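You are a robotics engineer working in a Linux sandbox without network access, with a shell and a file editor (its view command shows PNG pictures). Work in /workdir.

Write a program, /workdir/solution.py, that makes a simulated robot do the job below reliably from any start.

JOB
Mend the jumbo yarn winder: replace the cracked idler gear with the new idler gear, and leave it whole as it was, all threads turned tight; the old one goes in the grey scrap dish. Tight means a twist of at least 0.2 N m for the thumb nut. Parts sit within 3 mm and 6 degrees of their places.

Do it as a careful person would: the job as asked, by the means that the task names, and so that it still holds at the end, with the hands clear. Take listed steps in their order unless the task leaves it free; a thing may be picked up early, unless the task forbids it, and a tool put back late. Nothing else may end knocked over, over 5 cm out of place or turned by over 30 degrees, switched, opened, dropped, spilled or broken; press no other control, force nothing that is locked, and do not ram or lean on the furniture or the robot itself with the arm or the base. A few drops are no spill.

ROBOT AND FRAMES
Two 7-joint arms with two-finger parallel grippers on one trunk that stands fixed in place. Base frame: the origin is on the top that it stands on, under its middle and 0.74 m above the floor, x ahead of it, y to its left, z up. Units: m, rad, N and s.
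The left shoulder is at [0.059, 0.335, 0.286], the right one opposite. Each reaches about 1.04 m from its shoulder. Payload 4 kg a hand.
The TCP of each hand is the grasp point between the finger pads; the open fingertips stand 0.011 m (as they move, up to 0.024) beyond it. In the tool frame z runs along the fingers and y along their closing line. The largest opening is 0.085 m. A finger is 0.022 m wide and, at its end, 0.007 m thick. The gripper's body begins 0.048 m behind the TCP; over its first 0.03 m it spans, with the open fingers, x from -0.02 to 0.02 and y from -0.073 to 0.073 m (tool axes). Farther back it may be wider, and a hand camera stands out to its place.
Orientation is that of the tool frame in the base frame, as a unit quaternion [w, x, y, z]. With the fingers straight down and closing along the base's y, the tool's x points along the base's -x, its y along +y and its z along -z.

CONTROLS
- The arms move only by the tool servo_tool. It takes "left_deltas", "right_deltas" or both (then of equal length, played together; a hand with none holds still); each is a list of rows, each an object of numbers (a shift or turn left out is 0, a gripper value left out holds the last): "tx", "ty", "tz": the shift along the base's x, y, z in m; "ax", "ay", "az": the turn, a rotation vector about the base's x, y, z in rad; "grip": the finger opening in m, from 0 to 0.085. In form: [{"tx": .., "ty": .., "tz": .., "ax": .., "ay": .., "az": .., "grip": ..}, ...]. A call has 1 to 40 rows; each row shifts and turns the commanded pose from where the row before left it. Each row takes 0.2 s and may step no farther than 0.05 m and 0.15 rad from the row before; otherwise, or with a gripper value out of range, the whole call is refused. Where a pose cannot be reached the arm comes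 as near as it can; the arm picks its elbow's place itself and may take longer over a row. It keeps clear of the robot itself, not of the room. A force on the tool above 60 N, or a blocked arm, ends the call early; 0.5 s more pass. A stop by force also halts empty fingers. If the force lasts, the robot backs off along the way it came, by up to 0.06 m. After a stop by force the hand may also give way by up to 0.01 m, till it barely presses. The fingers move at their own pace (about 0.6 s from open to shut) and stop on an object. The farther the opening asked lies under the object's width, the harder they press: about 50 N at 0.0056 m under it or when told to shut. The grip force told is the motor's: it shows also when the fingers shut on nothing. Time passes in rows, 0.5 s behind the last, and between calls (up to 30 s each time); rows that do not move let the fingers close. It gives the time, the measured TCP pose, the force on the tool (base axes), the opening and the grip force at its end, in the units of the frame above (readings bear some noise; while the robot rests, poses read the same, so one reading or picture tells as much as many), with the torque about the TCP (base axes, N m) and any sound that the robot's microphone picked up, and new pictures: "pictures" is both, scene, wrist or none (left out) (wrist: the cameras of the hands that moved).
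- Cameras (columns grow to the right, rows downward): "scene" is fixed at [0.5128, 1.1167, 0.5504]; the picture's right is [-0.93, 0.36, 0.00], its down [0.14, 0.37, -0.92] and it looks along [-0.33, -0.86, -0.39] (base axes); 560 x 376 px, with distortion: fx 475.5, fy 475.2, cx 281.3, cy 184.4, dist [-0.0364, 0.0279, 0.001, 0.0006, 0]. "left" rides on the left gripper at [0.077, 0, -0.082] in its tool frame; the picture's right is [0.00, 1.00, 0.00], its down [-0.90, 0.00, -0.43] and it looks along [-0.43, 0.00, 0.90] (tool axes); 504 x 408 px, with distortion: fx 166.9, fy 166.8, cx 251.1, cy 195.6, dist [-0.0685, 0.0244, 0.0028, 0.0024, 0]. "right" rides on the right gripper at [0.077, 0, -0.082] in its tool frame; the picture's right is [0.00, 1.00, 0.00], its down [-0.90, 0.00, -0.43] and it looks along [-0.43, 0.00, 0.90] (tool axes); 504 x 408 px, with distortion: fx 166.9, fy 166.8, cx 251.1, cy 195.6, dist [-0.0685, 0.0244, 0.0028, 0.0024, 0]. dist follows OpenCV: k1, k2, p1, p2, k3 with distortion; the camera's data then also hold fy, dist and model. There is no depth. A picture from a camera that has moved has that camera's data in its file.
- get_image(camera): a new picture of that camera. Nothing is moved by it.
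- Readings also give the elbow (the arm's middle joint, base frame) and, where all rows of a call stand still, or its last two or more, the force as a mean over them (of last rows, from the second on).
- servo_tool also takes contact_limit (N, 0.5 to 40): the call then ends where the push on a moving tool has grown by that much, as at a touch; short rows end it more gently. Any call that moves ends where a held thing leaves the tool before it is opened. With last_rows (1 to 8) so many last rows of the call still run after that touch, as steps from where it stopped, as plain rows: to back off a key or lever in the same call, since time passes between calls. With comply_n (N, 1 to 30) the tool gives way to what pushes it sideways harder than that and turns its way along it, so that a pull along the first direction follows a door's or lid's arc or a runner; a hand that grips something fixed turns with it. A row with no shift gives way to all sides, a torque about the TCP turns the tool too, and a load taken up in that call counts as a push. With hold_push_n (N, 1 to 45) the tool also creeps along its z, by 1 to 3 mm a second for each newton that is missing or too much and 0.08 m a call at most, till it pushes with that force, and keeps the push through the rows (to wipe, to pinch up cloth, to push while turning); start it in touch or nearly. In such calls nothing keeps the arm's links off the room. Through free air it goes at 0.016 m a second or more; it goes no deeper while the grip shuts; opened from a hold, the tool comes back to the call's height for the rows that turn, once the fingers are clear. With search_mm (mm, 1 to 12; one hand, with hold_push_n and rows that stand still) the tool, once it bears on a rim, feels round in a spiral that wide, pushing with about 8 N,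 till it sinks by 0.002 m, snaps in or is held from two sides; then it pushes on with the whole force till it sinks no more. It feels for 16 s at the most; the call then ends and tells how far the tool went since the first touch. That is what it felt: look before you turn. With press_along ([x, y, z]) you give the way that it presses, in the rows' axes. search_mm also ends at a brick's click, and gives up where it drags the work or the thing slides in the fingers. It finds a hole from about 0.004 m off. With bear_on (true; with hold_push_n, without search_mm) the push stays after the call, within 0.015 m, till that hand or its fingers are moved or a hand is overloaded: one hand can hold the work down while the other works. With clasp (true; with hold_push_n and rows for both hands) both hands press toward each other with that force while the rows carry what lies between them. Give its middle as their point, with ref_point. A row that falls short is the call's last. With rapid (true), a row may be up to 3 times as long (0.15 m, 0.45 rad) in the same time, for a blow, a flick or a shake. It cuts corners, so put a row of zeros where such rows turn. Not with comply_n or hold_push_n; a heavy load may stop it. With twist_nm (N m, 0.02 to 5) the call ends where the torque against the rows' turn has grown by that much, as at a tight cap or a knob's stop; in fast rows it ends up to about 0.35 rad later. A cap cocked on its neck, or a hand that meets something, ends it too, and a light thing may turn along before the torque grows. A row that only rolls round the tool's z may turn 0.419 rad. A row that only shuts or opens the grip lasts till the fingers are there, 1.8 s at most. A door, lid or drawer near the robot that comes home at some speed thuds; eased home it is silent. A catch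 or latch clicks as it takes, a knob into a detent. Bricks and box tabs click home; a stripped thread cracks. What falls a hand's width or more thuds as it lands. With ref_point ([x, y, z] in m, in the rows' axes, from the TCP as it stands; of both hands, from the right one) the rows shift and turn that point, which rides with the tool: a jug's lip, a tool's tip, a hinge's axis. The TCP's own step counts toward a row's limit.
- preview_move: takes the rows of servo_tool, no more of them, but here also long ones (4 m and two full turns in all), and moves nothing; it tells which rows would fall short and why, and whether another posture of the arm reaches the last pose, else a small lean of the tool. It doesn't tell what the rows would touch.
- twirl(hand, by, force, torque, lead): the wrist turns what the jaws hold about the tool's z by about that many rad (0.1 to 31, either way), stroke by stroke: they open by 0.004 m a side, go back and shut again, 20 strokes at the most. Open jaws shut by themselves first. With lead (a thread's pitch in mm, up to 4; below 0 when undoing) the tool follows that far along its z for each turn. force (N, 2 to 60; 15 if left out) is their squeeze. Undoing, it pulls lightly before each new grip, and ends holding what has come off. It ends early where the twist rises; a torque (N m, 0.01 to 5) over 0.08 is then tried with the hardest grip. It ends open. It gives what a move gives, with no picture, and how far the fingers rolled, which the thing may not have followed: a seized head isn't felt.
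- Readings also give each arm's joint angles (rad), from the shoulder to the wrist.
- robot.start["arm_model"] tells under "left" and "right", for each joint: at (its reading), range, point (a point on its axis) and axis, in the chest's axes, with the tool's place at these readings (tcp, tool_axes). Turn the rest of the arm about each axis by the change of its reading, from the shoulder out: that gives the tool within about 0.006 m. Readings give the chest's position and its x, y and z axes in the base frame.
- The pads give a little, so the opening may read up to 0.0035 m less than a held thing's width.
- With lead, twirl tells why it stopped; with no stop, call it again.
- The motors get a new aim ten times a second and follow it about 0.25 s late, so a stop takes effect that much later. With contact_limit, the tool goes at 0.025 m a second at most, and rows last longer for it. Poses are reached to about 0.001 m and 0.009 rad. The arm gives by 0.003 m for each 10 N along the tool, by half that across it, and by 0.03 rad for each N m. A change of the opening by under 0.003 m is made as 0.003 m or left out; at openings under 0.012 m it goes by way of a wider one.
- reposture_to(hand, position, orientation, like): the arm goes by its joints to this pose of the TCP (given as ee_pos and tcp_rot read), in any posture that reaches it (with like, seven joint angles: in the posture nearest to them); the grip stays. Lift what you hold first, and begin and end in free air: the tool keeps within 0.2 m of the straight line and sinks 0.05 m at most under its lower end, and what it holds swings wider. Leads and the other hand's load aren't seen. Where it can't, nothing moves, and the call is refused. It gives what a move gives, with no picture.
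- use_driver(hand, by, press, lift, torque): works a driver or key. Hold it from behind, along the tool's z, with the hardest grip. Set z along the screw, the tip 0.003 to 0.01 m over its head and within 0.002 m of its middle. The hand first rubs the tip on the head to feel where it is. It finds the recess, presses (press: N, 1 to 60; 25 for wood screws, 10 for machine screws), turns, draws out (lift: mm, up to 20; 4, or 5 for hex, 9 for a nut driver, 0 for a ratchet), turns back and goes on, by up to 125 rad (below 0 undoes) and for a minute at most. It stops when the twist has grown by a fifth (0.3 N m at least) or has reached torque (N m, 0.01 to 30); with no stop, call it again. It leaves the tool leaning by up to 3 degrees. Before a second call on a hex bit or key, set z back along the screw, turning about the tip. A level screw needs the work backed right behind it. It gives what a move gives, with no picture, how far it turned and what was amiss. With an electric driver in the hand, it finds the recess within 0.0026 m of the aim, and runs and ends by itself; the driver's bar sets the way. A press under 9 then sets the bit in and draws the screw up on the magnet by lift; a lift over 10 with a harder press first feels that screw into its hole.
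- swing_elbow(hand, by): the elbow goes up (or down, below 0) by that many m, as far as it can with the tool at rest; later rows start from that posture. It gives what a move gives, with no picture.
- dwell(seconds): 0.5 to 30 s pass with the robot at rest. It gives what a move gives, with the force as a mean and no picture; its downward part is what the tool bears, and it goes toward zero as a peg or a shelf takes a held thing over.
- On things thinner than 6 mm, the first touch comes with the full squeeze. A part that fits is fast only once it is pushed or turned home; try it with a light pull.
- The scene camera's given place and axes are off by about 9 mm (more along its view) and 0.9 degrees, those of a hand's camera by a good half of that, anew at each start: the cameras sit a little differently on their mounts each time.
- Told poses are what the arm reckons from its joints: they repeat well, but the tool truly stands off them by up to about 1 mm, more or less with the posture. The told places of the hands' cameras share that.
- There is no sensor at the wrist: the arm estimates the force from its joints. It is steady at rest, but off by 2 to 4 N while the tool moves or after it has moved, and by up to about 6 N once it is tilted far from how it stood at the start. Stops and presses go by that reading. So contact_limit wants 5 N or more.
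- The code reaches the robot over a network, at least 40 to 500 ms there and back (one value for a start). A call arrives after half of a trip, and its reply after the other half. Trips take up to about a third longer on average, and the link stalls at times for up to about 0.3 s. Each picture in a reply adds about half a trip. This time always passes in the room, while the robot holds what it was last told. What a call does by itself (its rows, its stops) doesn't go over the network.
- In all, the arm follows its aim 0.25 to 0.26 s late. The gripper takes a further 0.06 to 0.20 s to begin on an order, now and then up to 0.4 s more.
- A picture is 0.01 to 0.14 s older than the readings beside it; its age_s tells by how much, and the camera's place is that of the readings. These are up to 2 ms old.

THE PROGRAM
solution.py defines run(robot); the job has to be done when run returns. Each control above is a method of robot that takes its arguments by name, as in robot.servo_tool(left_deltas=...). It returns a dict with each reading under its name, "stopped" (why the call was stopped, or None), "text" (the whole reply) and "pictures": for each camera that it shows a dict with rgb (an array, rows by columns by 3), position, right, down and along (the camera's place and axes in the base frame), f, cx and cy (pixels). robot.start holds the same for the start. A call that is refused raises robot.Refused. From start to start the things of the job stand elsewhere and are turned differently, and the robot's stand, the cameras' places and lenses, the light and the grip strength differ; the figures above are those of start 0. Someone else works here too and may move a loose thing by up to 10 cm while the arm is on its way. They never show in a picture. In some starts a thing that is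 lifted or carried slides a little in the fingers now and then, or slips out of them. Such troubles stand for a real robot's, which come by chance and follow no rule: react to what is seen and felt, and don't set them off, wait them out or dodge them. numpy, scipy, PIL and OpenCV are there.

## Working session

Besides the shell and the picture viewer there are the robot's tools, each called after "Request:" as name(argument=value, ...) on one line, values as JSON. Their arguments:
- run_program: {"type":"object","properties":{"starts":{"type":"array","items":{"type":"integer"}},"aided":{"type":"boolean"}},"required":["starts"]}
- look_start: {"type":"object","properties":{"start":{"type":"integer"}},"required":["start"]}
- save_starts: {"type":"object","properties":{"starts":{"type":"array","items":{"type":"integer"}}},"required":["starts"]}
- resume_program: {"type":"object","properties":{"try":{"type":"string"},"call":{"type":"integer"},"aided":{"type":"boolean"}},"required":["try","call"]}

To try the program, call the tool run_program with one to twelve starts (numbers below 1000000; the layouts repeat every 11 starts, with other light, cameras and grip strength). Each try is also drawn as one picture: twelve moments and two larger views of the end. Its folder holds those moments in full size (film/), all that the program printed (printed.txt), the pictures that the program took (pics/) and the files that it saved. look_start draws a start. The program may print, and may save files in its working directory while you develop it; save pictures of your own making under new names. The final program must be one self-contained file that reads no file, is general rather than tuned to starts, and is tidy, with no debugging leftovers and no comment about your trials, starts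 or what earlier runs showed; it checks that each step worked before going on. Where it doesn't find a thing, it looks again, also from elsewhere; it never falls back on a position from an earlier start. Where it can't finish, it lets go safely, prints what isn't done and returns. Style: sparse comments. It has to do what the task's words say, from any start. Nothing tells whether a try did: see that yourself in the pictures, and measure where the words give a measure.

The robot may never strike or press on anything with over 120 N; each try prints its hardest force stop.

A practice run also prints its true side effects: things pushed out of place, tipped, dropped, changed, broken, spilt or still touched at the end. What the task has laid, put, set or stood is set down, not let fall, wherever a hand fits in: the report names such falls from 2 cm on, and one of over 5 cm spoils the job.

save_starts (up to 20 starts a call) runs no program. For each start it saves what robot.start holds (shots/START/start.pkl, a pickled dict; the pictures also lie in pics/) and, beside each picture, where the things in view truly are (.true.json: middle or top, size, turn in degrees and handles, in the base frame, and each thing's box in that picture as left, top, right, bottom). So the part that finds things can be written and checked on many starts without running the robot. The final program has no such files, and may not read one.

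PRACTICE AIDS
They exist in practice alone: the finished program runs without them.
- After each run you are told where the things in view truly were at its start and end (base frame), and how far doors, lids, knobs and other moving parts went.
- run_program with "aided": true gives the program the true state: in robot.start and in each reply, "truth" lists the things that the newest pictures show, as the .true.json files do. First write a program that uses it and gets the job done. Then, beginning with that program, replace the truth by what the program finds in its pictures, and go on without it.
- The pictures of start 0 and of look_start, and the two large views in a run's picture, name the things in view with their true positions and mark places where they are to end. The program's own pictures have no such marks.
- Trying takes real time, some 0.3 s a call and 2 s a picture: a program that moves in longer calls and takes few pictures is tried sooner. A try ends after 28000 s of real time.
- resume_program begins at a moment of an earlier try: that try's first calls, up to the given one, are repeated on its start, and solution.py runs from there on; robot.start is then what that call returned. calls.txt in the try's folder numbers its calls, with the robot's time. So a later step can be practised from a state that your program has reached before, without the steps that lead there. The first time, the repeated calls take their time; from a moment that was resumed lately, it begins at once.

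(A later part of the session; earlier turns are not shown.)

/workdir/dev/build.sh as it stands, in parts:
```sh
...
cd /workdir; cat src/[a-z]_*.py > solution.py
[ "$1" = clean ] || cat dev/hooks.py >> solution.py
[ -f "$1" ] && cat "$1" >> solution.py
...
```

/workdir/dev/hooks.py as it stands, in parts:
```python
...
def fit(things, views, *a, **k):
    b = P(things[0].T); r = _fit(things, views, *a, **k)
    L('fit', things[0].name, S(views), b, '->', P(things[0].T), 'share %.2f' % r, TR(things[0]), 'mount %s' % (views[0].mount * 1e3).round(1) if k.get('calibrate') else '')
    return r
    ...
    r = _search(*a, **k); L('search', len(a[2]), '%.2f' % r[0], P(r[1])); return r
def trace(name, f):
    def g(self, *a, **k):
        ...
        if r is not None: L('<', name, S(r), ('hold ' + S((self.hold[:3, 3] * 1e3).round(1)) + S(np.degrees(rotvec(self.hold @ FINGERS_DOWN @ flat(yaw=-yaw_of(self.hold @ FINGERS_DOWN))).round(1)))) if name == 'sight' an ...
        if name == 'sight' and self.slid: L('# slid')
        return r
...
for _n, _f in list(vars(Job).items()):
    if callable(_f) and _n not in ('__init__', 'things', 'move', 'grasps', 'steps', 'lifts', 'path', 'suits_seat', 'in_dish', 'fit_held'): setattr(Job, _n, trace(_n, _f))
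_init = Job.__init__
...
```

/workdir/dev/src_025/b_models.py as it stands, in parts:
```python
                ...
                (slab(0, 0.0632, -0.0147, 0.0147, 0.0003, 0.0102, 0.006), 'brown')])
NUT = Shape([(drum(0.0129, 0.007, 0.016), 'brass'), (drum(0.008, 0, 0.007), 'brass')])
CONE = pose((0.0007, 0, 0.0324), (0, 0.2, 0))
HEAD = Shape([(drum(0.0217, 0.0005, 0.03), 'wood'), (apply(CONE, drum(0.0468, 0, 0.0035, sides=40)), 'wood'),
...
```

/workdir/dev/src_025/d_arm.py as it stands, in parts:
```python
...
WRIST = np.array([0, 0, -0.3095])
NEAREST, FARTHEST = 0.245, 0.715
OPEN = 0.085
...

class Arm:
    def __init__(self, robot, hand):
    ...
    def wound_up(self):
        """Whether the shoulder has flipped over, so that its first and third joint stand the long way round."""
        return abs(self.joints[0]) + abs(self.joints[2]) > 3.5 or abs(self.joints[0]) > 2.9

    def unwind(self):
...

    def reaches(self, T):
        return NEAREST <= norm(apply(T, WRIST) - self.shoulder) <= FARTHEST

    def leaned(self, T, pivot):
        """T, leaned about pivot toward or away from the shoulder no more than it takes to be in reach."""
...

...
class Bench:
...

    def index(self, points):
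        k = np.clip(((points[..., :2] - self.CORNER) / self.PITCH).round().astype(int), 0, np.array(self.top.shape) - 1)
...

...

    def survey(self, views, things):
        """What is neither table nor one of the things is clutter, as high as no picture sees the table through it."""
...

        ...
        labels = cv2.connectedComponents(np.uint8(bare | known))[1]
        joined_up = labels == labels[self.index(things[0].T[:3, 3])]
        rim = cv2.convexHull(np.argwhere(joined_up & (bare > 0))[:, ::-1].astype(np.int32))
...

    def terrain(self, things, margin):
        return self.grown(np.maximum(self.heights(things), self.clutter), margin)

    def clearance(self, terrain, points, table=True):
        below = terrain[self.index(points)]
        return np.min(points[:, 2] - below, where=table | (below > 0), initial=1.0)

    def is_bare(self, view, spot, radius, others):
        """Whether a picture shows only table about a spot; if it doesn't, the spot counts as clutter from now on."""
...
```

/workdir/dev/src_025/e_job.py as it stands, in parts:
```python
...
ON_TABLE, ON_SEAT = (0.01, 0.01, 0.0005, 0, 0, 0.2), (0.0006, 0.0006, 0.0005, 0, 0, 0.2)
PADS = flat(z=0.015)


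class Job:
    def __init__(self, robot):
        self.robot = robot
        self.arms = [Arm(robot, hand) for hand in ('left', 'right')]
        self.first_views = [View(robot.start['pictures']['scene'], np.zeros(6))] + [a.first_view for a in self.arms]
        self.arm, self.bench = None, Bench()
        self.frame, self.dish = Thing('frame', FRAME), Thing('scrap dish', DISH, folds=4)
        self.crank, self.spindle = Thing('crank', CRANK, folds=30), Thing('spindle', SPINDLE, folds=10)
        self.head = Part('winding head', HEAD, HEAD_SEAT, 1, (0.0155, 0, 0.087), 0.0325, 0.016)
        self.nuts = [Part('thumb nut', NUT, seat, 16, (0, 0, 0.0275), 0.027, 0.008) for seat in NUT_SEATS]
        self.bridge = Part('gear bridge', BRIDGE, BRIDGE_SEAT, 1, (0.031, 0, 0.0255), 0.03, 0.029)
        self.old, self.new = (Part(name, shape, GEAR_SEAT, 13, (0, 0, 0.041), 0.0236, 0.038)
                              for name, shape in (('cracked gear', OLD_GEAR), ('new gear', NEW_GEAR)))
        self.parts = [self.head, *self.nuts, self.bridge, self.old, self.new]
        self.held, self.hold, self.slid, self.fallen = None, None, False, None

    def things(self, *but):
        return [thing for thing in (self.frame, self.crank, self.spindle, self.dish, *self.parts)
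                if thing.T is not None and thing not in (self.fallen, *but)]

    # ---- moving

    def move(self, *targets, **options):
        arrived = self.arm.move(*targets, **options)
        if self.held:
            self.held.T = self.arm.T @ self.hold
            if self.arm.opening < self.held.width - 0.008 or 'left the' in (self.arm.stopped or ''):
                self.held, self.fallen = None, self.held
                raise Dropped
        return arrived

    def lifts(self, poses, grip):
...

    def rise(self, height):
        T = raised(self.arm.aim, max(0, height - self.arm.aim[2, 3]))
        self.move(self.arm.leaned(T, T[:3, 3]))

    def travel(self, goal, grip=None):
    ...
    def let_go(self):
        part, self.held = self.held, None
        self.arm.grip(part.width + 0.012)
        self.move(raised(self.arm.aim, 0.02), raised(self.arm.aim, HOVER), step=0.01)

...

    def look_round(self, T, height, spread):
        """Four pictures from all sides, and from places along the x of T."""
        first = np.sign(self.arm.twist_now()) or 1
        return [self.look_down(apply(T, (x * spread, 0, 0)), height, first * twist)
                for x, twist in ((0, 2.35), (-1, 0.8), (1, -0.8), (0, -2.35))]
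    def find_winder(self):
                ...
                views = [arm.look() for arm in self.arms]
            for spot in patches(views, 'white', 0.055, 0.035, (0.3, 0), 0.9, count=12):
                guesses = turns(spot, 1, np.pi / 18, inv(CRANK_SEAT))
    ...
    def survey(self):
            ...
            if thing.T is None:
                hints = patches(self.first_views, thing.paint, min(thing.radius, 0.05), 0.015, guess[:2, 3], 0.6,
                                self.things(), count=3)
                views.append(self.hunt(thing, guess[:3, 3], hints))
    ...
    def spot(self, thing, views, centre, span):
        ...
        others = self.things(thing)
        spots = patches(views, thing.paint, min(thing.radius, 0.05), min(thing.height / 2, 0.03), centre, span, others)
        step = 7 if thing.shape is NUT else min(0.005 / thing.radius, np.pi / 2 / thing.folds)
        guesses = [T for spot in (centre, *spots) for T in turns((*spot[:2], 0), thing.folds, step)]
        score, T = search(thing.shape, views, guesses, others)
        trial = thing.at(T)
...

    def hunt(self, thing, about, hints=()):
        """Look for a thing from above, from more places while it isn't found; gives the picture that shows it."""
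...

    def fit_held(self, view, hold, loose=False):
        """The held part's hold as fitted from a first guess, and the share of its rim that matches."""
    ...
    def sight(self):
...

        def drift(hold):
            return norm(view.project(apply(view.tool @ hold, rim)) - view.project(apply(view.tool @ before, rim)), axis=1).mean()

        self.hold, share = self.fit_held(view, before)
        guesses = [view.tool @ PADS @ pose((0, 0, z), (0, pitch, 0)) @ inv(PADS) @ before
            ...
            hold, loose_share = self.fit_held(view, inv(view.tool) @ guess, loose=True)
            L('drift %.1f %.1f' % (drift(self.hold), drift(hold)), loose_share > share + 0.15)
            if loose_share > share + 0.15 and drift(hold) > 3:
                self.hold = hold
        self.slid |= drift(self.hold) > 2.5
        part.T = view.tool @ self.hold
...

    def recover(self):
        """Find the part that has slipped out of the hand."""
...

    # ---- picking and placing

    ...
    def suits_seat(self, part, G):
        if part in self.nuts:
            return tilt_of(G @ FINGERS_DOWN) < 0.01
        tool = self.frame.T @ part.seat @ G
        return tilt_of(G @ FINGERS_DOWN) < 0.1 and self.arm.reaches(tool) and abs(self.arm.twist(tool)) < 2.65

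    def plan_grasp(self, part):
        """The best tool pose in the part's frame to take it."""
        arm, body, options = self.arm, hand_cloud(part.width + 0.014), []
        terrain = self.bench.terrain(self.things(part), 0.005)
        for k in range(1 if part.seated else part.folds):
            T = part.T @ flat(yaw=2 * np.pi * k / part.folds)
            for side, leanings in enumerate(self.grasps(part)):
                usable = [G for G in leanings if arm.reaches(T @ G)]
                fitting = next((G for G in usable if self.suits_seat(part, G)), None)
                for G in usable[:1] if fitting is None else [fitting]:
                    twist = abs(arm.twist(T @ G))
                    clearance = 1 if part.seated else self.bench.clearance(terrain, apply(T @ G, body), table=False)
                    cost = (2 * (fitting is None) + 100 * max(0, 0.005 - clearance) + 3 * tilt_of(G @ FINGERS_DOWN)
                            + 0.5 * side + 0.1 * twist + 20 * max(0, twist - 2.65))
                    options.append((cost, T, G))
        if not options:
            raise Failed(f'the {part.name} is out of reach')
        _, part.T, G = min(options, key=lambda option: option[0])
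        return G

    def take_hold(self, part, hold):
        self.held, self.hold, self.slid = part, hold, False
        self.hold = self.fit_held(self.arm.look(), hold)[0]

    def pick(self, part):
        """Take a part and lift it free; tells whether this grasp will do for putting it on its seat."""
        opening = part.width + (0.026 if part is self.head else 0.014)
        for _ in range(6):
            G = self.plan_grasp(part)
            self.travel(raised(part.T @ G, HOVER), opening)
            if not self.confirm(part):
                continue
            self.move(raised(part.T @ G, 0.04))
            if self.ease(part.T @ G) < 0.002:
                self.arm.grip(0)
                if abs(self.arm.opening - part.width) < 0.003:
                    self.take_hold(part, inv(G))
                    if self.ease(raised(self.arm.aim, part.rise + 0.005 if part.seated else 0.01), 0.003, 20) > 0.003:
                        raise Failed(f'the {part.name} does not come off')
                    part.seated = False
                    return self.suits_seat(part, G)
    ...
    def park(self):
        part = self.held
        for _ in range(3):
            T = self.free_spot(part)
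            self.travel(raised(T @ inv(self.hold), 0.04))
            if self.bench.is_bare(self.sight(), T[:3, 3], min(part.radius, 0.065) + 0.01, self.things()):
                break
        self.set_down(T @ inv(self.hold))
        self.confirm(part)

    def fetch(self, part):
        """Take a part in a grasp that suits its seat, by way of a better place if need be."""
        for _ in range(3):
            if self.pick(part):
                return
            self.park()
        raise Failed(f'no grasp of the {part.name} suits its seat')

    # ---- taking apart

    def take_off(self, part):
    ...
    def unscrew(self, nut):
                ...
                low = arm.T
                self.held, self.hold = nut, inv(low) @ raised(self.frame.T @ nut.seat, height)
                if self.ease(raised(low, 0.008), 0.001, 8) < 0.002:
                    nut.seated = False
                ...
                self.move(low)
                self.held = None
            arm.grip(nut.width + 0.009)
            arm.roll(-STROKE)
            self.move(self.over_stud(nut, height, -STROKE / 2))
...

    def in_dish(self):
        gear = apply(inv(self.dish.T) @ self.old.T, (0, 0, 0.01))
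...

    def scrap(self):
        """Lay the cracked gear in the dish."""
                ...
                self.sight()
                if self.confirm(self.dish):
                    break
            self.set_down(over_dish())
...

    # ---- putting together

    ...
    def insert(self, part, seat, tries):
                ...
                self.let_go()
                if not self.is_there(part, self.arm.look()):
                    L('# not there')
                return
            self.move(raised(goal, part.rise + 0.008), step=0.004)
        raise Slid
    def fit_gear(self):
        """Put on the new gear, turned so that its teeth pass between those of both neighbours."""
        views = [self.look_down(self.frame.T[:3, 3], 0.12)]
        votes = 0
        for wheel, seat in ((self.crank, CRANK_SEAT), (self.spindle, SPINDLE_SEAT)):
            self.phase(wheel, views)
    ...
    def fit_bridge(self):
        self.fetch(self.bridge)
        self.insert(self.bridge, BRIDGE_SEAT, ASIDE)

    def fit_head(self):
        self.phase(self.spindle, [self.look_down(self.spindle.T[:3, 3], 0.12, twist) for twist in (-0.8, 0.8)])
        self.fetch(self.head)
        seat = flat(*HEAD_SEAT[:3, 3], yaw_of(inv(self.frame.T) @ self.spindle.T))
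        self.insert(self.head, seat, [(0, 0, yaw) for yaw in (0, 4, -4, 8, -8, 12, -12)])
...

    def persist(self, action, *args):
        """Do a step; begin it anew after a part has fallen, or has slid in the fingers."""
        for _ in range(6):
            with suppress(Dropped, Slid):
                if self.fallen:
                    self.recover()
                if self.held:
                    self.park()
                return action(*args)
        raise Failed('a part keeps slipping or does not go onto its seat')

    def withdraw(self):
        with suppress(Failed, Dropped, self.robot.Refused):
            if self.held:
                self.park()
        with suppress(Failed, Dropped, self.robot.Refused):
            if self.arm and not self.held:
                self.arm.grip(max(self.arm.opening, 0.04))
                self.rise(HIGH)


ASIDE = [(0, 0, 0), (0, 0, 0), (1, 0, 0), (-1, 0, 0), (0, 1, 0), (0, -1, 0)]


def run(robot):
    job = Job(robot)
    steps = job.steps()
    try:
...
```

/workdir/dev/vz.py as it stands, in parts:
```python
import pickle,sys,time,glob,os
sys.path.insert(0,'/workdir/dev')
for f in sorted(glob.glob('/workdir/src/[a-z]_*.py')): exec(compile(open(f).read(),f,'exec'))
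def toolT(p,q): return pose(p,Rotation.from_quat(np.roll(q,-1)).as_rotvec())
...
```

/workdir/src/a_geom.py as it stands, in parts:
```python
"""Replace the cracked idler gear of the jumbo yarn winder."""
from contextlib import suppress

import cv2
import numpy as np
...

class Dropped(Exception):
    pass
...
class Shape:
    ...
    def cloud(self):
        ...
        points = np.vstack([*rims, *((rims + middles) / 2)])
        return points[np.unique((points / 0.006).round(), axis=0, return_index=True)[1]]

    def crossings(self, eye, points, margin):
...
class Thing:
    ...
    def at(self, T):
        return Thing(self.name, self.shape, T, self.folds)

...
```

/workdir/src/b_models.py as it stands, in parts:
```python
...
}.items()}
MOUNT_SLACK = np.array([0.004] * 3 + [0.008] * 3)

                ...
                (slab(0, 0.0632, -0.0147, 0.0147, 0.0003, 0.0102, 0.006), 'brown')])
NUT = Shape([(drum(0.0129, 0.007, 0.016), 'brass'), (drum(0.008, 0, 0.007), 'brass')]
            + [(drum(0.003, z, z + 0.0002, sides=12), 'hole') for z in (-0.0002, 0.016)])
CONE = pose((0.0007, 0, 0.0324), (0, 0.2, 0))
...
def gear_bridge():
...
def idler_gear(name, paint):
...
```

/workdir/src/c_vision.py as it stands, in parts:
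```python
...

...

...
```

View /tmp/m.png

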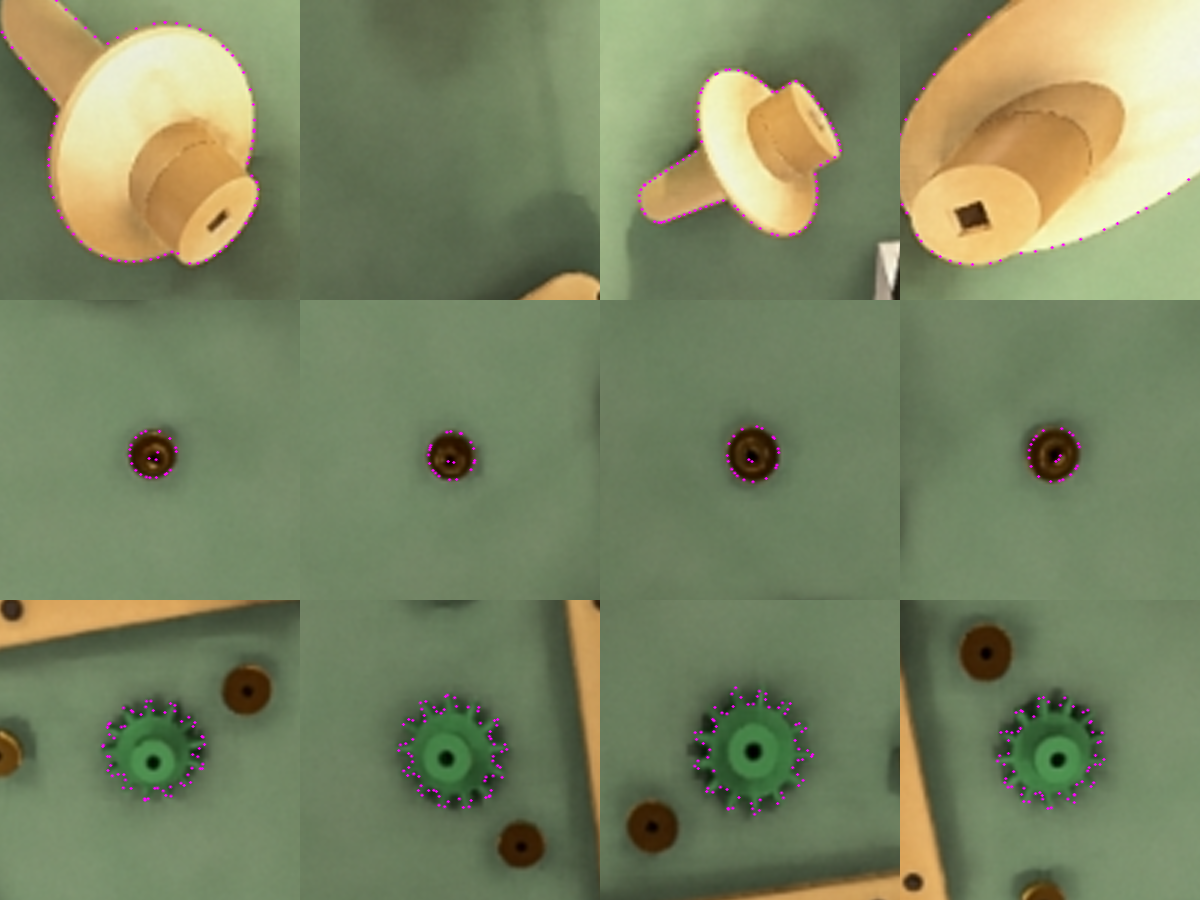

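```bash
cd /workdir && cat > dev/ed.py <<'E'
def sub(f,a,b):
    f='/workdir/src/'+{'a':'a_geom','b':'b_models','c':'c_vision','d':'d_arm','e':'e_job'}[f]+'.py' if len(f)==1 else '/workdir/'+f
    s=open(f).read(); assert s.count(a)==1,(f,s.count(a),a); open(f,'w').write(s.replace(a,b))
def between(f,a,z,b):
    f='/workdir/src/'+{'a':'a_geom','b':'b_models','c':'c_vision','d':'d_arm','e':'e_job'}[f]+'.py' if len(f)==1 else '/workdir/'+f
    s=open(f).read(); assert s.count(a)==1,(f,s.count(a),a); i=s.index(a); j=s.index(z,i) if z else len(s); open(f,'w').write(s[:i]+b+s[j:])
E
cat > /tmp/e.py <<'E'
from ed import *
sub('a','class Dropped(Exception)','class Lost(Exception)')
sub('a','''        return points[np.unique((points / 0.006).round(), axis=0, return_index=True)[1]]
''','''        kept = np.unique((points / 0.006).round(), axis=0, return_index=True)[1]
        return np.unique(np.vstack([points[kept], self.corners]), axis=0)

    def distance(self, points):
        """About how far the nearest of the points lies outside; below zero inside."""
        return np.maximum.reduceat(points @ self.planes[:, :3].T + self.planes[:, 3], self.first, 1).min()
''')
sub('b','''NUT = Shape([(drum(0.0129, 0.007, 0.016), 'brass'), (drum(0.008, 0, 0.007), 'brass')]
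            + [(drum(0.003, z, z + 0.0002, sides=12), 'hole') for z in (-0.0002, 0.016)])
''','''NUT = Shape([(drum(0.0129, 0.007, 0.016), 'brass'), (drum(0.008, 0, 0.007), 'brass')])
''')
sub('c','''        self.paint['hole'] = np.clip(1.5 * (1 - (light + 2) / (level[..., 0] - 38)), -0.5, 0.5)
''','''        self.hollow = np.clip(1 - (light + 2) / (cv2.medianBlur(np.uint8(light), 9) + 2.0), 0, 0.3) / 0.3
''')
sub('c',"self.hollow = np.clip(1 - (light + 2) / (cv2.medianBlur(np.uint8(light), 9) + 2.0), 0, 0.3) / 0.3","self.hollow = np.clip((1 - (light + 2) / (np.float32(cv2.medianBlur(np.uint8(light), 11)) + 2)) / 0.3, 0, 1)")
between('c','def any_pose(',None,'''def likeness(part, views, others):
    """What speaks for a part's pose apart from its rims: that it rests on something, and that its bore shows dark."""
    points = apply(part.T, part.cloud)
    gap = min(points[:, 2].min(), *(thing.shape.distance(apply(inv(thing.T), points)) for thing in others))
    dark = []
    for view in views if part.folds > 1 else ():
        for z, out in ((0.0, -0.002), (part.height, 0.002)):
            if view.sees(apply(part.T, [(0, 0, z + out)]), [part, *others])[0]:
                dark += list(sample(view.hollow, view.project(apply(part.T, [(0, 0, z)]))))
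    return 0.15 * np.mean(dark or 0) - 30 * max(0, abs(gap) - 0.0015)


def any_pose(part, views, spot, others):
    """The pose, however tilted, in which a part near that spot suits the pictures best, after how well it does."""
    guesses = [pose(spot) @ T @ pose(-part.middle) for T in tumbles(200 if part.is_round else 800)]
    pixel = np.mean([norm(spot - view.told[:3, 3]) / view.focal[0] for view in views])
    gap, axis, best = max(2.0, part.size / 10 / pixel), part.waists[0][0], (0.0, None)
    spins = [axis @ T @ inv(axis) for T in turns((0, 0), part.folds, 1 / part.folds if part.is_round else 7)]
    starts = [T for _, T in ranked(part.rough, views, guesses, cube(0.004 + 0.35 * part.size, 7), (), gap)[:8]]
    for k in range(9):
        T = starts[k] if k < 8 else best[1] @ part.waists[-1][0] @ pose(turn=(np.pi, 0, 0)) @ inv(part.waists[-1][0])
        trial = part.at(ranked(part.shape, views, [T @ spin for spin in spins], cube(gap * pixel, 5), (), 2.0)[0][1])
        share = fit([trial], views, ANY_WAY, others, (gap + 1, gap, 3, 2, 1.5), trial.T @ pose(part.middle))
        score = share + likeness(trial, views, others)
        if best[1] is None or score > best[0]:
            best = score, trial.T
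    return best
''')
sub('a','''        return Thing(self.name, self.shape, T, self.folds)''','''        twin = copy(self)
        twin.T = T
        return twin''')
sub('a','from contextlib import suppress\n','from contextlib import suppress\nfrom copy import copy\n')
sub('b','MOUNT_SLACK =','ANY_WAY = (0.01,) * 3 + (0.3,) * 3\nMOUNT_SLACK =')

# arm
sub('d','NEAREST, FARTHEST = 0.245, 0.715','UPPER_ARM, FOREARM, NEAREST, FARTHEST = 0.421, 0.314, 0.245, 0.715')
sub('d','''class Arm:''','''def lean_of(T):
    return np.arccos(np.clip(-T[2, 2], -1, 1))


class Arm:''')
sub('d','''    def leaned(self''','''    def strain(self, T):
        """How near a leaning tool brings the wrist to its limits or to being straight; 0 while it is well clear."""
        if not self.reaches(T):
            return np.inf
        wrist = apply(T, WRIST)
        far = norm(wrist - self.shoulder)
        dip = (np.arccos((far ** 2 + FOREARM ** 2 - UPPER_ARM ** 2) / (2 * far * FOREARM))
               - np.arcsin((wrist - self.shoulder)[2] / far))
        forearm = upright(0, 0, 0, self.bearing(wrist) + np.pi) @ pose(turn=(0, dip - np.pi / 2, 0))
        swing, bend, roll = Rotation.from_matrix((inv(forearm) @ T @ flat(yaw=np.pi))[:3, :3]).as_euler('ZYZ')
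        over = np.array([abs(swing) - 1.5, abs(bend - 1.15) - 0.65, abs(roll) - 2.3])
        return 5 * lean_of(T) * np.maximum(over, 0).sum() + 20 * max(0, abs(self.twist(T)) - 2.65)

    def leaned(self''')
sub('d','''        """Whether the shoulder has flipped over, so that its first and third joint stand the long way round."""
        return abs(self.joints[0]) + abs(self.joints[2]) > 3.5 or abs(self.joints[0]) > 2.9
''','''        """Whether the shoulder or the wrist has flipped over, so that its joints stand the long way round."""
        first, _, third, _, fifth = np.abs(self.joints[:5])
        return first + third > 3.5 or first > 2.9 or fifth > 2.3
''')
between('d','    def index(self','    def survey','''    def index(self, points, cell_map):
        size = np.array(cell_map.shape)
        k = (points[..., :2] - self.CORNER) / self.PITCH * size / self.top.shape
        return tuple(np.moveaxis(np.clip(k.round().astype(int), 0, size - 1), -1, 0))

    def grown(self, cell_map, margin):
        size = 2 * round(margin / self.PITCH * len(cell_map) / len(self.top)) + 1
        return cv2.dilate(np.float32(cell_map), cv2.getStructuringElement(cv2.MORPH_ELLIPSE, (size, size)))

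    def heights(self, things, zoom=1):
        tops = np.zeros(zoom * np.array(self.top.shape), np.float32)
        solids = [apply(thing.T, points) for thing in things for points, _ in thing.shape.solids]
        for points in sorted(solids, key=lambda p: p[:, 2].max()):
            rim = cv2.convexHull(np.stack(self.index(points, tops)[::-1], 1).astype(np.int32))
            cv2.fillConvexPoly(tops, rim, float(points[:, 2].max()))
        return tops

''')
sub('d','self.index(things[0].T[:3, 3])','self.index(things[0].T[:3, 3], labels)')
sub('d','''    def terrain(self, things, margin):
        return self.grown(np.maximum(self.heights(things), self.clutter), margin)
''','''    def terrain(self, things, margin, zoom=1):
        clutter = np.kron(self.grown(self.clutter, max(margin, 0.015)), np.ones((zoom, zoom), np.float32))
        return np.maximum(self.grown(self.heights(things, zoom), margin), clutter)
''')
sub('d','terrain[self.index(points)]','terrain[self.index(points, terrain)]')

# job
sub('e','''PADS = flat(z=0.015)
''','''PADS = flat(z=0.015)
ASIDE = [(0, 0, 0), (0, 0, 0), (1, 0, 0), (-1, 0, 0), (0, 1, 0), (0, -1, 0)]
LANDING_TILTS = np.radians([sign * tilt for tilt in (0, 3, 6, 9, 12, 15, 90, 95, 100, 105, 170, 180) for sign in (1, -1)])


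def waist_grasps(part, waist, width):
    """Tool poses in a part's frame that close across a waist from above, with how well the pads cover it."""
    up, line = part.T[2, :3], np.linspace(-0.004, 0.004, 5)
    level = np.arctan2(*(up @ waist[:3, :3])[1::-1])
    for spin in level + np.arange(24) * np.pi / 12 if part.is_round else (0, np.pi):
        frame = waist @ flat(yaw=spin)
        x, y, z = up @ frame[:3, :3]
        for pitch in np.arctan2(x, z) + np.radians(np.arange(-55, 56, 5)) if abs(y) < 0.6 else ():
            G = frame @ pose(turn=(0, pitch, 0)) @ FINGERS_DOWN
            for side, depth in product(np.linspace(-0.008, 0.008, 5), (0.0, 0.002, 0.004, 0.007, 0.012)):
                inside = np.minimum(0.011 - np.abs(line * np.sin(pitch) + side), depth + line * np.cos(pitch)).clip(0)
                yield G @ pose((side, 0, depth - fingertip(width))), np.mean(inside / (inside + 0.003))


def landing(part, G, body):
    """The price and the pose of the best way to set a part down from the grasp G: upright, or else on its side."""
    spins = Rotation.from_rotvec(np.outer(LANDING_TILTS, G[:3, 1]))
    ups = spins.as_matrix()[:, 2]
    lows, leans = (part.cloud @ ups.T).min(0), np.arccos(np.clip(-ups @ G[:3, 2], -1, 1))
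    prices = (np.abs(LANDING_TILTS) + 0.5 * leans ** 2 + 20 * np.maximum(leans - 1.05, 0)
              + 200 * np.maximum(lows + 0.001 - (apply(G, body) @ ups.T).min(0), 0))
    k = prices.argmin()
    return prices[k], pose((*-spins[k].apply(part.middle)[:2], -lows[k]), spins[k].as_rotvec())
''')
sub('e','''

ASIDE = [(0, 0, 0), (0, 0, 0), (1, 0, 0), (-1, 0, 0), (0, 1, 0), (0, -1, 0)]


def run''','''

def run''')
sub('a','from copy import copy\n','from copy import copy\nfrom itertools import product\n')
between('e',"        self.head = Part(",'    def things','''        self.head, self.nuts, self.bridge = winding_head(), [thumb_nut(seat) for seat in NUT_SEATS], gear_bridge()
        self.old, self.new = idler_gear('cracked gear', 'yellow'), idler_gear('new gear', 'green')
        self.parts = [self.head, *self.nuts, self.bridge, self.old, self.new]
        self.held, self.hold, self.width, self.slid = None, None, None, False
        self.lost, self.scrapped = None, False

''')
sub('e','(self.fallen, *but)','(self.lost, *but)')
sub('e','''            if self.arm.opening < self.held.width - 0.008 or 'left the' in (self.arm.stopped or ''):
                self.held, self.fallen = None, self.held
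                raise Dropped
        return arrived
''','''            if self.arm.opening < self.width - 0.008 or 'left the' in (self.arm.stopped or ''):
                self.lose(self.held)
        return arrived

    def lose(self, part):
        self.held, self.lost, part.seated = None, part, False
        raise Lost
''')
sub('e','''    def rise(self, height):
        T = raised(self.arm.aim, max(0, height - self.arm.aim[2, 3]))
        self.move(self.arm.leaned(T, T[:3, 3]))
''','''    def rise(self, height):
        poses = [raised(self.arm.aim, lift) for lift in np.linspace(0, max(0, height - self.arm.aim[2, 3]), 8)]
        self.move(*[self.arm.leaned(T, T[:3, 3]) for T in poses], step=0.045)
''')
sub('e','''        part, self.held = self.held, None
        self.arm.grip(part.width + 0.012)
''','''        self.held = None
        self.arm.grip(self.width + 0.012)
''')
sub('e','''    def look_round(self, T, height, spread):''','''    def look_round(self, T, height, spread, aside=0.04):''')
sub('e','height, first * twist)','height, first * twist, aside)')
sub('e',"patches(views, 'white', 0.055, 0.035, (0.3, 0), 0.9, count=12)","patches(views, 'white', 0.055, [0.035], (0.3, 0), 0.9)[:12]")
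sub('e','''min(thing.radius, 0.05), 0.015, guess[:2, 3], 0.6,
                                self.things(), count=3)''','''min(thing.radius, 0.05), [0.015], guess[:2, 3], 0.6,
                                self.things())[:3]''')
sub('e','''        spots = patches(views, thing.paint, min(thing.radius, 0.05), min(thing.height / 2, 0.03), centre, span, others)
        step = 7 if thing.shape is NUT else min(0.005 / thing.radius, np.pi / 2 / thing.folds)
        guesses = [T for spot in (centre, *spots) for T in turns((*spot[:2], 0), thing.folds, step)]
''','''        spots = patches(views, thing.paint, min(thing.radius, 0.05), [thing.height / 2], centre, span, others)[:4]
        step = min(0.005 / thing.radius, np.pi / 2 / thing.folds)
        guesses = [T for spot in (centre, *spots) for T in turns(spot, thing.folds, step)]
''')
between('e','    def hunt(self','    def fit_held','''    def lookouts(self, about, hints=()):
        """Places in reach to look from, ever farther from where a thing is expected."""
        ring = [about + far * heading(way) for far in (0.15, 0.3) for way in np.arange(4) * np.pi / 2]
        return [point for point in (*hints, about, *ring) if self.arm.works_at(point)]

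    def hunt(self, thing, about, hints=()):
        """Look for a thing from above, from more places while it isn't found; gives the picture that shows it."""
        for k, point in enumerate(self.lookouts(about, hints)):
            view = self.look_down(point, 0.2, (0.0, 1.5, -1.5)[k % 3])
            if self.spot(thing, [view], point, 0.3):
                return view
        raise Failed(f'the {thing.name} was not found')

    def locate(self, part):
        """Find a lost part, wherever and however it lies."""
        def look_round(point, height, spread, aside):
            views = self.look_round(flat(*point[:2]), height, spread, aside)
            for view in views:
                view.discount(part.paint, others)
            return views

        others = self.things()
        self.rise(0.25)
        for point in self.lookouts(apply(part.T, part.middle)):
            views = look_round(point, 0.25, 0.04, 0.08)
            spots = patches(views, part.paint, min(part.radius, 0.05), np.arange(0.01, 0.11, 0.015), point, 0.3)
            finds = [any_pose(part, views, spot, others) for spot in spots[self.bench.is_open(spots)][:5]]
            for score, T in sorted(finds, key=lambda found: -found[0])[:3]:
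                spot = apply(T, part.middle)
                if score > 0.3 and self.arm.works_at(spot):
                    close = look_round(spot, spot[2] + part.size + 0.07, 0.0, 0.11)
                    score, T = any_pose(part, close, spot, others)
                    if score > 0.55:
                        part.T, self.lost = T, None
                        return close
        raise Failed(f'the {part.name} was not found')

    def is_there(self, thing, views):
        """Whether pictures show a thing about where it should be; if so, its pose is refined."""
        trial = thing.at(thing.T)
        slack, reaches = (ON_SEAT, (3, 2, 1.5)) if thing.seated else (ON_TABLE, (6, 4, 3, 2, 1.5))
        share = fit([trial], views, slack, self.things(thing), reaches, pose(thing.T[:3, 3]))
        if share < 0.38 or apart(trial.T, thing.T) > 0.006:
            return False
        thing.T = trial.T
        return True

    def confirm(self, part):
        """Look whether a loose part is where it should be."""
        if not self.is_there(part, [self.arm.look()]) and not part.seated:
            self.lose(part)

    def confirm_dish(self):
        """Look whether the dish is where it should be; if it isn't, find it."""
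        view, before = self.arm.look(), self.dish.T
        if self.is_there(self.dish, [view]):
            return True
        if not self.spot(self.dish, [view], before[:3, 3], 0.15):
            self.hunt(self.dish, before[:3, 3])
        return False

''')
sub('d','''    def reaches(self, T):''','''    def works_at(self, point):
        return 0.15 < norm((point - self.shoulder)[:2]) < 0.8 and abs(self.bearing(point)) < 2.2 and norm(point[:2]) > 0.25

    def reaches(self, T):''')
sub('d','''    def is_bare(self''','''    def is_open(self, points):
        """Which points lie over the table and not over tall clutter."""
        return ((self.grown(self.top, 0.03) > 0) & (self.clutter < 0.05))[self.index(points, self.top)]

    def is_bare(self''')
sub('e',"""            L('drift %.1f %.1f' % (drift(self.hold), drift(hold)), loose_share > share + 0.15)
""","")
sub('e','''        def drift(hold):
            return norm(view.project(apply(view.tool @ hold, rim)) - view.project(apply(view.tool @ before, rim)), axis=1).mean()
''','''        def drift(hold):
            now, then = (view.project(apply(view.tool @ T, rim)) for T in (hold, before))
            return norm(now - then, axis=1).mean()
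''')
sub('e','drift(self.hold) > 2.5','drift(self.hold) > 1.4')
between('e','    def recover(self','    # ---- picking','')
between('e','    def plan_grasp(self','    # ---- taking apart','''    def plan_grasp(self, part):
        """The best way to take an upright part: its price, the tool's pose in the part's frame, and the width."""
        arm, body, options = self.arm, hand_cloud(part.width + 0.014), []
        terrain = self.bench.terrain(self.things(part), 0.005)
        for k in range(1 if part.seated else part.folds):
            T = part.T @ flat(yaw=2 * np.pi * k / part.folds)
            for side, leanings in enumerate(self.grasps(part)):
                usable = [G for G in leanings if arm.reaches(T @ G)]
                fitting = next((G for G in usable if self.suits_seat(part, G)), None)
                for G in usable[:1] if fitting is None else [fitting]:
                    twist = abs(arm.twist(T @ G))
                    clearance = 1 if part.seated else self.bench.clearance(terrain, apply(T @ G, body), table=False)
                    cost = (2 * (fitting is None) + 3 * lean_of(G) + 0.5 * side + 0.1 * twist
                            + 20 * max(0, twist - 2.65))
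                    if clearance > 0.002:
                        options.append((cost, T, G))
        if not options:
            return self.plan_rescue(part)
        _, part.T, G = min(options, key=lambda option: option[0])
        return G, part.width

    def plan_rescue(self, part):
        """The grasp of a part that lies anyhow from which it can be set down most nearly upright, and its width."""
        terrain, options = self.bench.terrain(self.things(), 0.0025, zoom=4), []
        for waist, width in part.waists:
            body = hand_cloud(width + 0.014) + (fingertip(width) - fingertip(width + 0.014)) * UP
            for G, cover in waist_grasps(part, waist, width):
                tool = part.T @ G
                if cover > 0.15 and (clearance := self.bench.clearance(terrain, apply(tool, body))) > 0.0008:
                    cost = (landing(part, G, body)[0] + 0.5 * lean_of(tool) ** 2 + self.arm.strain(tool)
                            + 2 * abs(tool[2, 1]) - 1.5 * cover - 50 * min(clearance, 0.004))
                    options.append((cost, G, width))
        cost, G, width = min(options, key=lambda option: option[0], default=(np.inf, None, None))
        if np.isinf(cost):
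            raise Failed(f'the hand does not get at the {part.name}')
        return G, width

    def take_hold(self, part, hold):
        self.held, self.hold, self.width, self.slid = part, hold, self.arm.opening, False
        self.hold = self.fit_held(self.arm.look(), hold)[0]

    def pick(self, part, plan):
        """Take a part as planned and lift it free; gives the grasp."""
        for _ in range(6):
            G, width = plan(part)
            opening = width + (0.026 if part is self.head and lean_of(G) < 0.2 else 0.014)
            self.travel(raised(part.T @ G, HOVER), opening)
            self.confirm(part)
            self.move(raised(part.T @ G, 0.04))
            if self.ease(part.T @ G) < 0.002:
                self.arm.grip(0)
                if abs(self.arm.opening - width) < 0.003:
                    self.take_hold(part, inv(G))
                    on_winder = part.seated or apply(part.T, part.cloud)[:, 2].min() > 0.01
                    if self.ease(raised(self.arm.aim, part.rise + 0.005 if on_winder else 0.01), 0.003, 20) > 0.003:
                        raise Failed(f'the {part.name} does not come off')
                    part.seated = False
                    return G
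                self.arm.grip(opening)
            self.move(raised(self.arm.aim, HOVER), step=0.01)
        raise Failed(f'the {part.name} could not be gripped')

    def free_spot(self, part, rest, radius):
        """A bare place on the table for the held part: in easy reach, near the winder, with room for the hand."""
        arm, bench, others = self.arm, self.bench, self.things(part)
        tops = np.maximum(bench.heights(others), bench.clutter)
        loose = bench.heights([thing for thing in (self.dish, *self.parts) if thing in others and not thing.seated])
        margins = ((~bench.top, 0.05), (tops > 0, 0.025), (tops > 0.1, 0.06),
                   (loose > 0, 0.09 if part is self.head else 0.045))
        lack = sum(np.maximum(0, radius + margin - bench.room(blocked)) for blocked, margin in margins)
        out = norm((bench.grid - arm.shoulder)[..., :2], axis=-1)
        cost = 20 * (lack + np.maximum(0, np.abs(out - 0.45) - 0.17)) + norm(bench.grid - self.frame.T[:3, 3], axis=-1)
        cost[~bench.top | (tops > 0) | (bench.grid[..., 0] < 0.05)] = np.inf
        terrain, body, options = bench.terrain(others, 0.01), hand_cloud(self.width + 0.02), []
        for _ in range(40):
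            k = np.unravel_index(cost.argmin(), cost.shape)
            spot, price = bench.grid[k], cost[k]
            cost[norm(bench.grid - spot, axis=-1) < 0.03] = np.inf
            for twist in np.linspace(-2.4, 2.4, 13):
                T = flat(*spot, arm.bearing(spot) + twist - tool_yaw(rest @ inv(self.hold))) @ rest
                tools = [T @ inv(self.hold)]
                if tilt_of(rest) > 1:  # it is to be taken again from the far side
                    tools.append(turned(tools[0], np.pi * UP, spot))
                squeeze = max(0.02 - bench.clearance(terrain, apply(tool, body), table=False) for tool in tools)
                options.append((price + 20 * max(0, squeeze) + sum(map(arm.strain, tools))
                                + 0.01 * abs(twist - arm.twist_now()), T))
        cost, T = min(options, key=lambda option: option[0])
        if np.isinf(cost):
            raise Failed('there is no room on the table')
        return T

    def set_down(self, goal):
        """Lower the held part till it bears, and open the hand."""
        self.move(raised(goal, 0.02), step=0.015)
        self.ease(raised(goal, -0.008), 0.002, 6)
        if self.arm.T[2, 3] - goal[2, 3] > 0.003:
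            self.ease(raised(goal, -0.008), 0.002, 8)
        self.let_go()

    def park(self):
        """Set the held part on the table, upright if the grasp allows."""
        part = self.held
        rest = landing(part, inv(self.hold), hand_cloud(self.width))[1]
        radius = min(norm(apply(rest, part.cloud)[:, :2], axis=1).max(), 0.065)
        for _ in range(3):
            T = self.free_spot(part, rest, radius)
            self.travel(raised(T @ inv(self.hold), 0.04))
            if self.bench.is_bare(self.sight(), apply(T, part.middle) * (1, 1, 0), radius + 0.01, self.things()):
                break
        self.set_down(T @ inv(self.hold))
        if tilt_of(rest) > 0.06:
            self.lose(part)
        part.T = flat(*part.T[:2, 3], 0, yaw_of(part.T))
        self.confirm(part)

    def fetch(self, part):
        """Take a part in a grasp that suits its seat, by way of a better place if need be."""
        for _ in range(3):
            if self.suits_seat(part, self.pick(part, self.plan_grasp)):
                return
            self.park()
        raise Failed(f'no grasp of the {part.name} suits its seat')

    def recover(self):
        """Find the lost part, and unless it stands on the table, set it there more nearly upright."""
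        part = self.lost
        views = self.locate(part)
        if tilt_of(part.T) < 0.25 and abs(part.T[2, 3]) < 0.006:
            self.spot(part, views, part.T[:3, 3], 0.02)
            part.T = flat(*part.T[:2, 3], 0, yaw_of(part.T))
        elif not (part is self.old and self.is_scrapped()):
            self.pick(part, self.plan_rescue)
            self.park()

''')
sub('e','''            self.pick(part)
            self.park()

    def note''','''            self.pick(part, self.plan_grasp)
            self.park()

    def note''')
sub('e','''        if part in self.nuts:
            return tilt_of(G @ FINGERS_DOWN) < 0.01
        tool = self.frame.T @ part.seat @ G
        return tilt_of(G @ FINGERS_DOWN) < 0.1 and self.arm.reaches(tool) and abs(self.arm.twist(tool)) < 2.65
''','''        if norm(G[:3, 3] - part.grasp) > 0.004 or lean_of(G) > (0.01 if part in self.nuts else 0.1):
            return False
        tool = self.frame.T @ part.seat @ G
        return part in self.nuts or (self.arm.reaches(tool) and abs(self.arm.twist(tool)) < 2.65)
''')
sub('e','''                self.held, self.hold = nut, inv(low) @ raised(self.frame.T @ nut.seat, height)
''','''                self.held, self.hold, self.width = nut, inv(low) @ raised(self.frame.T @ nut.seat, height), nut.width
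''')
between('e','    def in_dish(self','    def scrap','''    def is_scrapped(self):
        gear = apply(inv(self.dish.T) @ self.old.T, self.old.middle)
        return self.scrapped and np.abs(gear[:2]).max() < 0.04 and gear[2] < 0.035

''')
between('e','''        for _ in range(3):
            if self.in_dish():''','    # ---- putting','''        for _ in range(3):
            if self.is_scrapped():
                return
            self.scrapped = False
            self.pick(gear, self.plan_grasp)
            twist = np.clip(arm.twist_now(), -1, 1)
            for _ in range(4):
                self.travel(raised(over_dish(), 0.04))
                self.sight()
                if self.confirm_dish():
                    break
            self.set_down(over_dish())
            self.scrapped, gear.T = True, flat(*gear.T[:2, 3], DISH_FLOOR, yaw_of(gear.T))
            self.confirm_dish()
            self.confirm(gear)
        raise Failed('the cracked gear does not stay in the dish')

''')
sub('e','''                if not self.is_there(part, self.arm.look()):
                    L('# not there')
                return
''','''                if not self.is_there(part, [self.arm.look()]):
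                    self.lose(part)
                return
''')
sub('e','''        self.confirm(self.dish)
        self.confirm(self.old)''','''        self.confirm_dish()
        self.confirm(self.old)''')
between('e','    def persist(self','def run','''    def persist(self, action, *args):
        """Do a step; begin it anew after a part has got away, or has slid in the fingers."""
        for _ in range(14):
            with suppress(Lost, Slid):
                if self.held:
                    self.park()
                if self.lost:
                    self.recover()
                return action(*args)
        raise Failed('a part keeps slipping or does not go onto its seat')

    def withdraw(self):
        with suppress(Failed, Lost, self.robot.Refused):
            if self.held:
                self.park()
        with suppress(Failed, self.robot.Refused):
            if self.arm and not self.held:
                self.arm.grip(max(self.arm.opening, 0.04))
                self.rise(HIGH)


''')
sub('dev/hooks.py',"'in_dish', 'fit_held')","'is_scrapped', 'fit_held', 'lookouts', 'lose')")
sub('dev/hooks.py',"def trace(name, f):","""_any = any_pose
def any_pose(part, views, spot, others):
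    D['quiet'] = 1; r = _any(part, views, spot, others); D['quiet'] = 0
    L('# any_pose', part.name, S(views), S(spot), '%.2f' % r[0], S(apply(r[1], part.middle)), 'tilt %.0f' % np.degrees(tilt_of(r[1])), TR(part.at(r[1]))); return r
_landing = landing
def trace(name, f):""")
sub('dev/hooks.py',"    L('fit', things[0].name","    if not D.get('quiet'): L('fit', things[0].name")
sub('dev/hooks.py',"        if name == 'sight' and self.slid","""        if name == 'plan_rescue': L('# plan lean %.0f pitch %.0f width %.0f land %.0f strain %.1f' % (np.degrees(lean_of(a[0].T @ r[0])), np.degrees(lean_of(r[0])), r[1] * 1e3, np.degrees(tilt_of(landing(a[0], r[0], hand_cloud(r[1]))[1])), self.arm.strain(a[0].T @ r[0])))
        if name == 'sight' and self.slid""")
E
dev/py /tmp/e.py && dev/build.sh && grep -n 'Dropped\|fallen\|in_dish' src/*.py
```

```text
(no output)
```

```bash
cd /workdir && grep -c 'not there' runs/02[345]*/log.txt | tr '\n' ' '; cat > /tmp/e.py <<'E'
from ed import *
between('e','    def recover(self):','    # ---- taking apart','''    def recover(self):
        """Find the lost part; unless it stands on the table or where it belongs, set it down more nearly upright."""
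        part = self.lost
        views = self.locate(part)
        off = inv(self.frame.T @ part.seat) @ part.T
        if norm(off[:3, 3]) < 0.003 and tilt_of(off) < 0.07 and (part.is_round or abs(yaw_of(off)) < 0.05):
            part.T, part.seated = self.frame.T @ part.seat @ flat(yaw=yaw_of(off) * part.is_round), True
        elif tilt_of(part.T) < 0.25 and abs(part.T[2, 3]) < 0.006:
            part.T = flat(*part.T[:2, 3], 0, yaw_of(part.T))
            self.is_there(part, views)
        elif not (part is self.old and self.is_scrapped()):
            self.pick(part, self.plan_rescue)
            self.park()

''')
sub('e','''        views = [self.look_down(self.frame.T[:3, 3], 0.12)]
        votes = 0
''','''        if self.new.seated:
            return
        views, votes = [self.look_down(self.frame.T[:3, 3], 0.12)], 0
''')
sub('e','''        self.fetch(self.bridge)
        self.insert(self.bridge, BRIDGE_SEAT, ASIDE)
''','''        if not self.bridge.seated:
            self.fetch(self.bridge)
            self.insert(self.bridge, BRIDGE_SEAT, ASIDE)
''')
sub('e','''    def fit_head(self):
''','''    def fit_head(self):
        if self.head.seated:
            return
''')
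sub('c','''    return best
''','''    if not part.is_round and tilt_of(best[1]) > np.pi / 2:
        return best[0], best[1] @ over
    return best
''')
sub('c','''        T = starts[k] if k < 8 else best[1] @ part.waists[-1][0] @ pose(turn=(np.pi, 0, 0)) @ inv(part.waists[-1][0])
''','''        T = starts[k] if k < 8 else best[1] @ over
''')
sub('c','''    starts = [T''','''    over = axis @ pose(turn=(np.pi, 0, 0)) @ inv(axis)
    starts = [T''')
sub('b',"waists = [(flat(z=0.021), 0.0236), (flat(z=0.0067), 0.0575)]","waists = [(flat(z=0.0067), 0.0575), (flat(z=0.021), 0.0236)]")
sub('b',"flat(x, y, 0.005, np.pi","flat(x, y, 0.0052, np.pi")
E
dev/py /tmp/e.py; cat > dev/exp3.py <<'E'

# practice: open the hand now and then while carrying
CHANCE, TILT, ONLY = 0.45, 0.6, None
_travel = Job.travel
def travel(self, goal, grip=None):
    rng = D.setdefault('rng', np.random.default_rng(int(self.robot.start['pictures']['scene']['rgb'].sum()) + 1))
    n = D.setdefault('drops', {}); part = self.held
    if part and (not ONLY or part.name in ONLY) and n.get((D['step'], id(part)), 0) < 1 and lean_of(self.arm.T) < 0.3 and rng.random() < CHANCE:
        n[D['step'], id(part)] = 1
        path = self.path(goal, grip); k = int(rng.integers(2, len(path) - 2))
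        self.move(*path[:k], step=0.04)
        if rng.random() < TILT:
            T = raised(self.arm.aim, 0.03); self.move(T, turned(T, rng.uniform(0.1, 0.5) * heading(rng.uniform(0, 6.28)), T[:3, 3]))
            nxt = [self.arm.aim]
        else: nxt = path[k:k + 2]
        L('# DROP', part.name, 'from', P(part.T))
        self.arm.move(*nxt, grip=OPEN); self.arm.grip(OPEN)
        self.lose(part)
    return _travel(self, goal, grip)
Job.travel = travel
E
dev/build.sh dev/exp3.py; cat > /tmp/a.py <<'E'
from vz import *
import types
d=pickle.load(open('runs/025_start9/start.pkl','rb')); ck=pickle.load(open(sorted(glob.glob('runs/025_start9/ck*.pkl'))[-1],'rb'))
j=Job(types.SimpleNamespace(start=d)); j.arm=j.arms[0]
j.bench.top=np.unpackbits(ck['top'])[:j.bench.top.size].reshape(j.bench.top.shape)>0; j.bench.clutter=np.float32(ck['clutter'])
for t,(T,s,_) in zip((j.frame,j.crank,j.spindle,j.dish,*j.parts),ck['things']): t.T,t.seated=T,s
def test(part,x,y,tilt,yaw):
    R=flat(yaw=yaw)@pose(turn=(0,np.radians(tilt),0)); keep=part.T
    part.T=pose((x,y,-apply(R,part.cloud)[:,2].min()))@R; part.seated=False
    t=time.time(); G,w=j.plan_rescue(part); c,rest=landing(part,G,hand_cloud(w)); tool=part.T@G
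    j.hold,j.width=inv(G),w; j.held=part; t1=time.time(); T=j.free_spot(part,rest,0.03); j.held=None
    print(part.name,tilt,'yaw %.1f: lean %.0f pitch %.0f w %.0f strain %.2f | land %.0f lean %.0f cam %s price %.2f strain %.2f spot'%(yaw,np.degrees(lean_of(tool)),np.degrees(lean_of(G)),w*1e3,j.arm.strain(tool),np.degrees(tilt_of(rest)),np.degrees(lean_of(rest@G)),'up' if (rest@G)[2,0]>0 else 'down',c,j.arm.strain(T@G)),T[:2,3].round(2),'%.1fs %.1fs'%(t1-t,time.time()-t1))
    part.T=keep
for yaw in (0,1.6,3.1,4.7): test(j.head,-0.0,0.72,99.5,yaw)
for tilt in (180,90,54): test(j.nuts[0],0.05,0.75,tilt,1.)
for tilt in (180,137,90): test(j.new,0.05,0.75,tilt,1.)
test(j.bridge,0.05,0.75,20,1.)
E
dev/py /tmp/a.py
```

```text
runs/023_start4/log.txt:0 runs/024_start12/log.txt:0 runs/024_start6/log.txt:0 runs/024_start7/log.txt:0 runs/024_start8/log.txt:0 runs/025_start10/log.txt:0 runs/025_start12/log.txt:0 runs/025_start13/log.txt:0 runs/025_start14/log.txt:0 runs/025_start17/log.txt:0 runs/025_start18/log.txt:0 runs/025_start8/log.txt:0 runs/025_start9/log.txt:0 winding head 99.5 yaw 0.0: lean 25 pitch 74 w 32 strain 0.00 | land 15 lean 60 cam up price 0.80 strain 1.09 spot [0.31 0.78] 1.5s 0.3s
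winding head 99.5 yaw 1.6: lean 40 pitch 60 w 32 strain 0.00 | land 3 lean 56 cam up price 0.54 strain 0.88 spot [0.31 0.79] 1.6s 0.3sTraceback (most recent call last):
  File "/tmp/a.py", line 14, in <module>
    for yaw in (0,1.6,3.1,4.7): test(j.head,-0.0,0.72,99.5,yaw)
                                ~~~~^^^^^^^^^^^^^^^^^^^^^^^^^^^
  File "/tmp/a.py", line 10, in test
    t=time.time(); G,w=j.plan_rescue(part); c,rest=landing(part,G,hand_cloud(w)); tool=part.T@G
                       ~~~~~~~~~~~~~^^^^^^
  File "/workdir/src/e_job.py", line 350, in plan_rescue
    raise Failed(f'the hand does not get at the {part.name}')
vz.Failed: the hand does not get at the winding head
```

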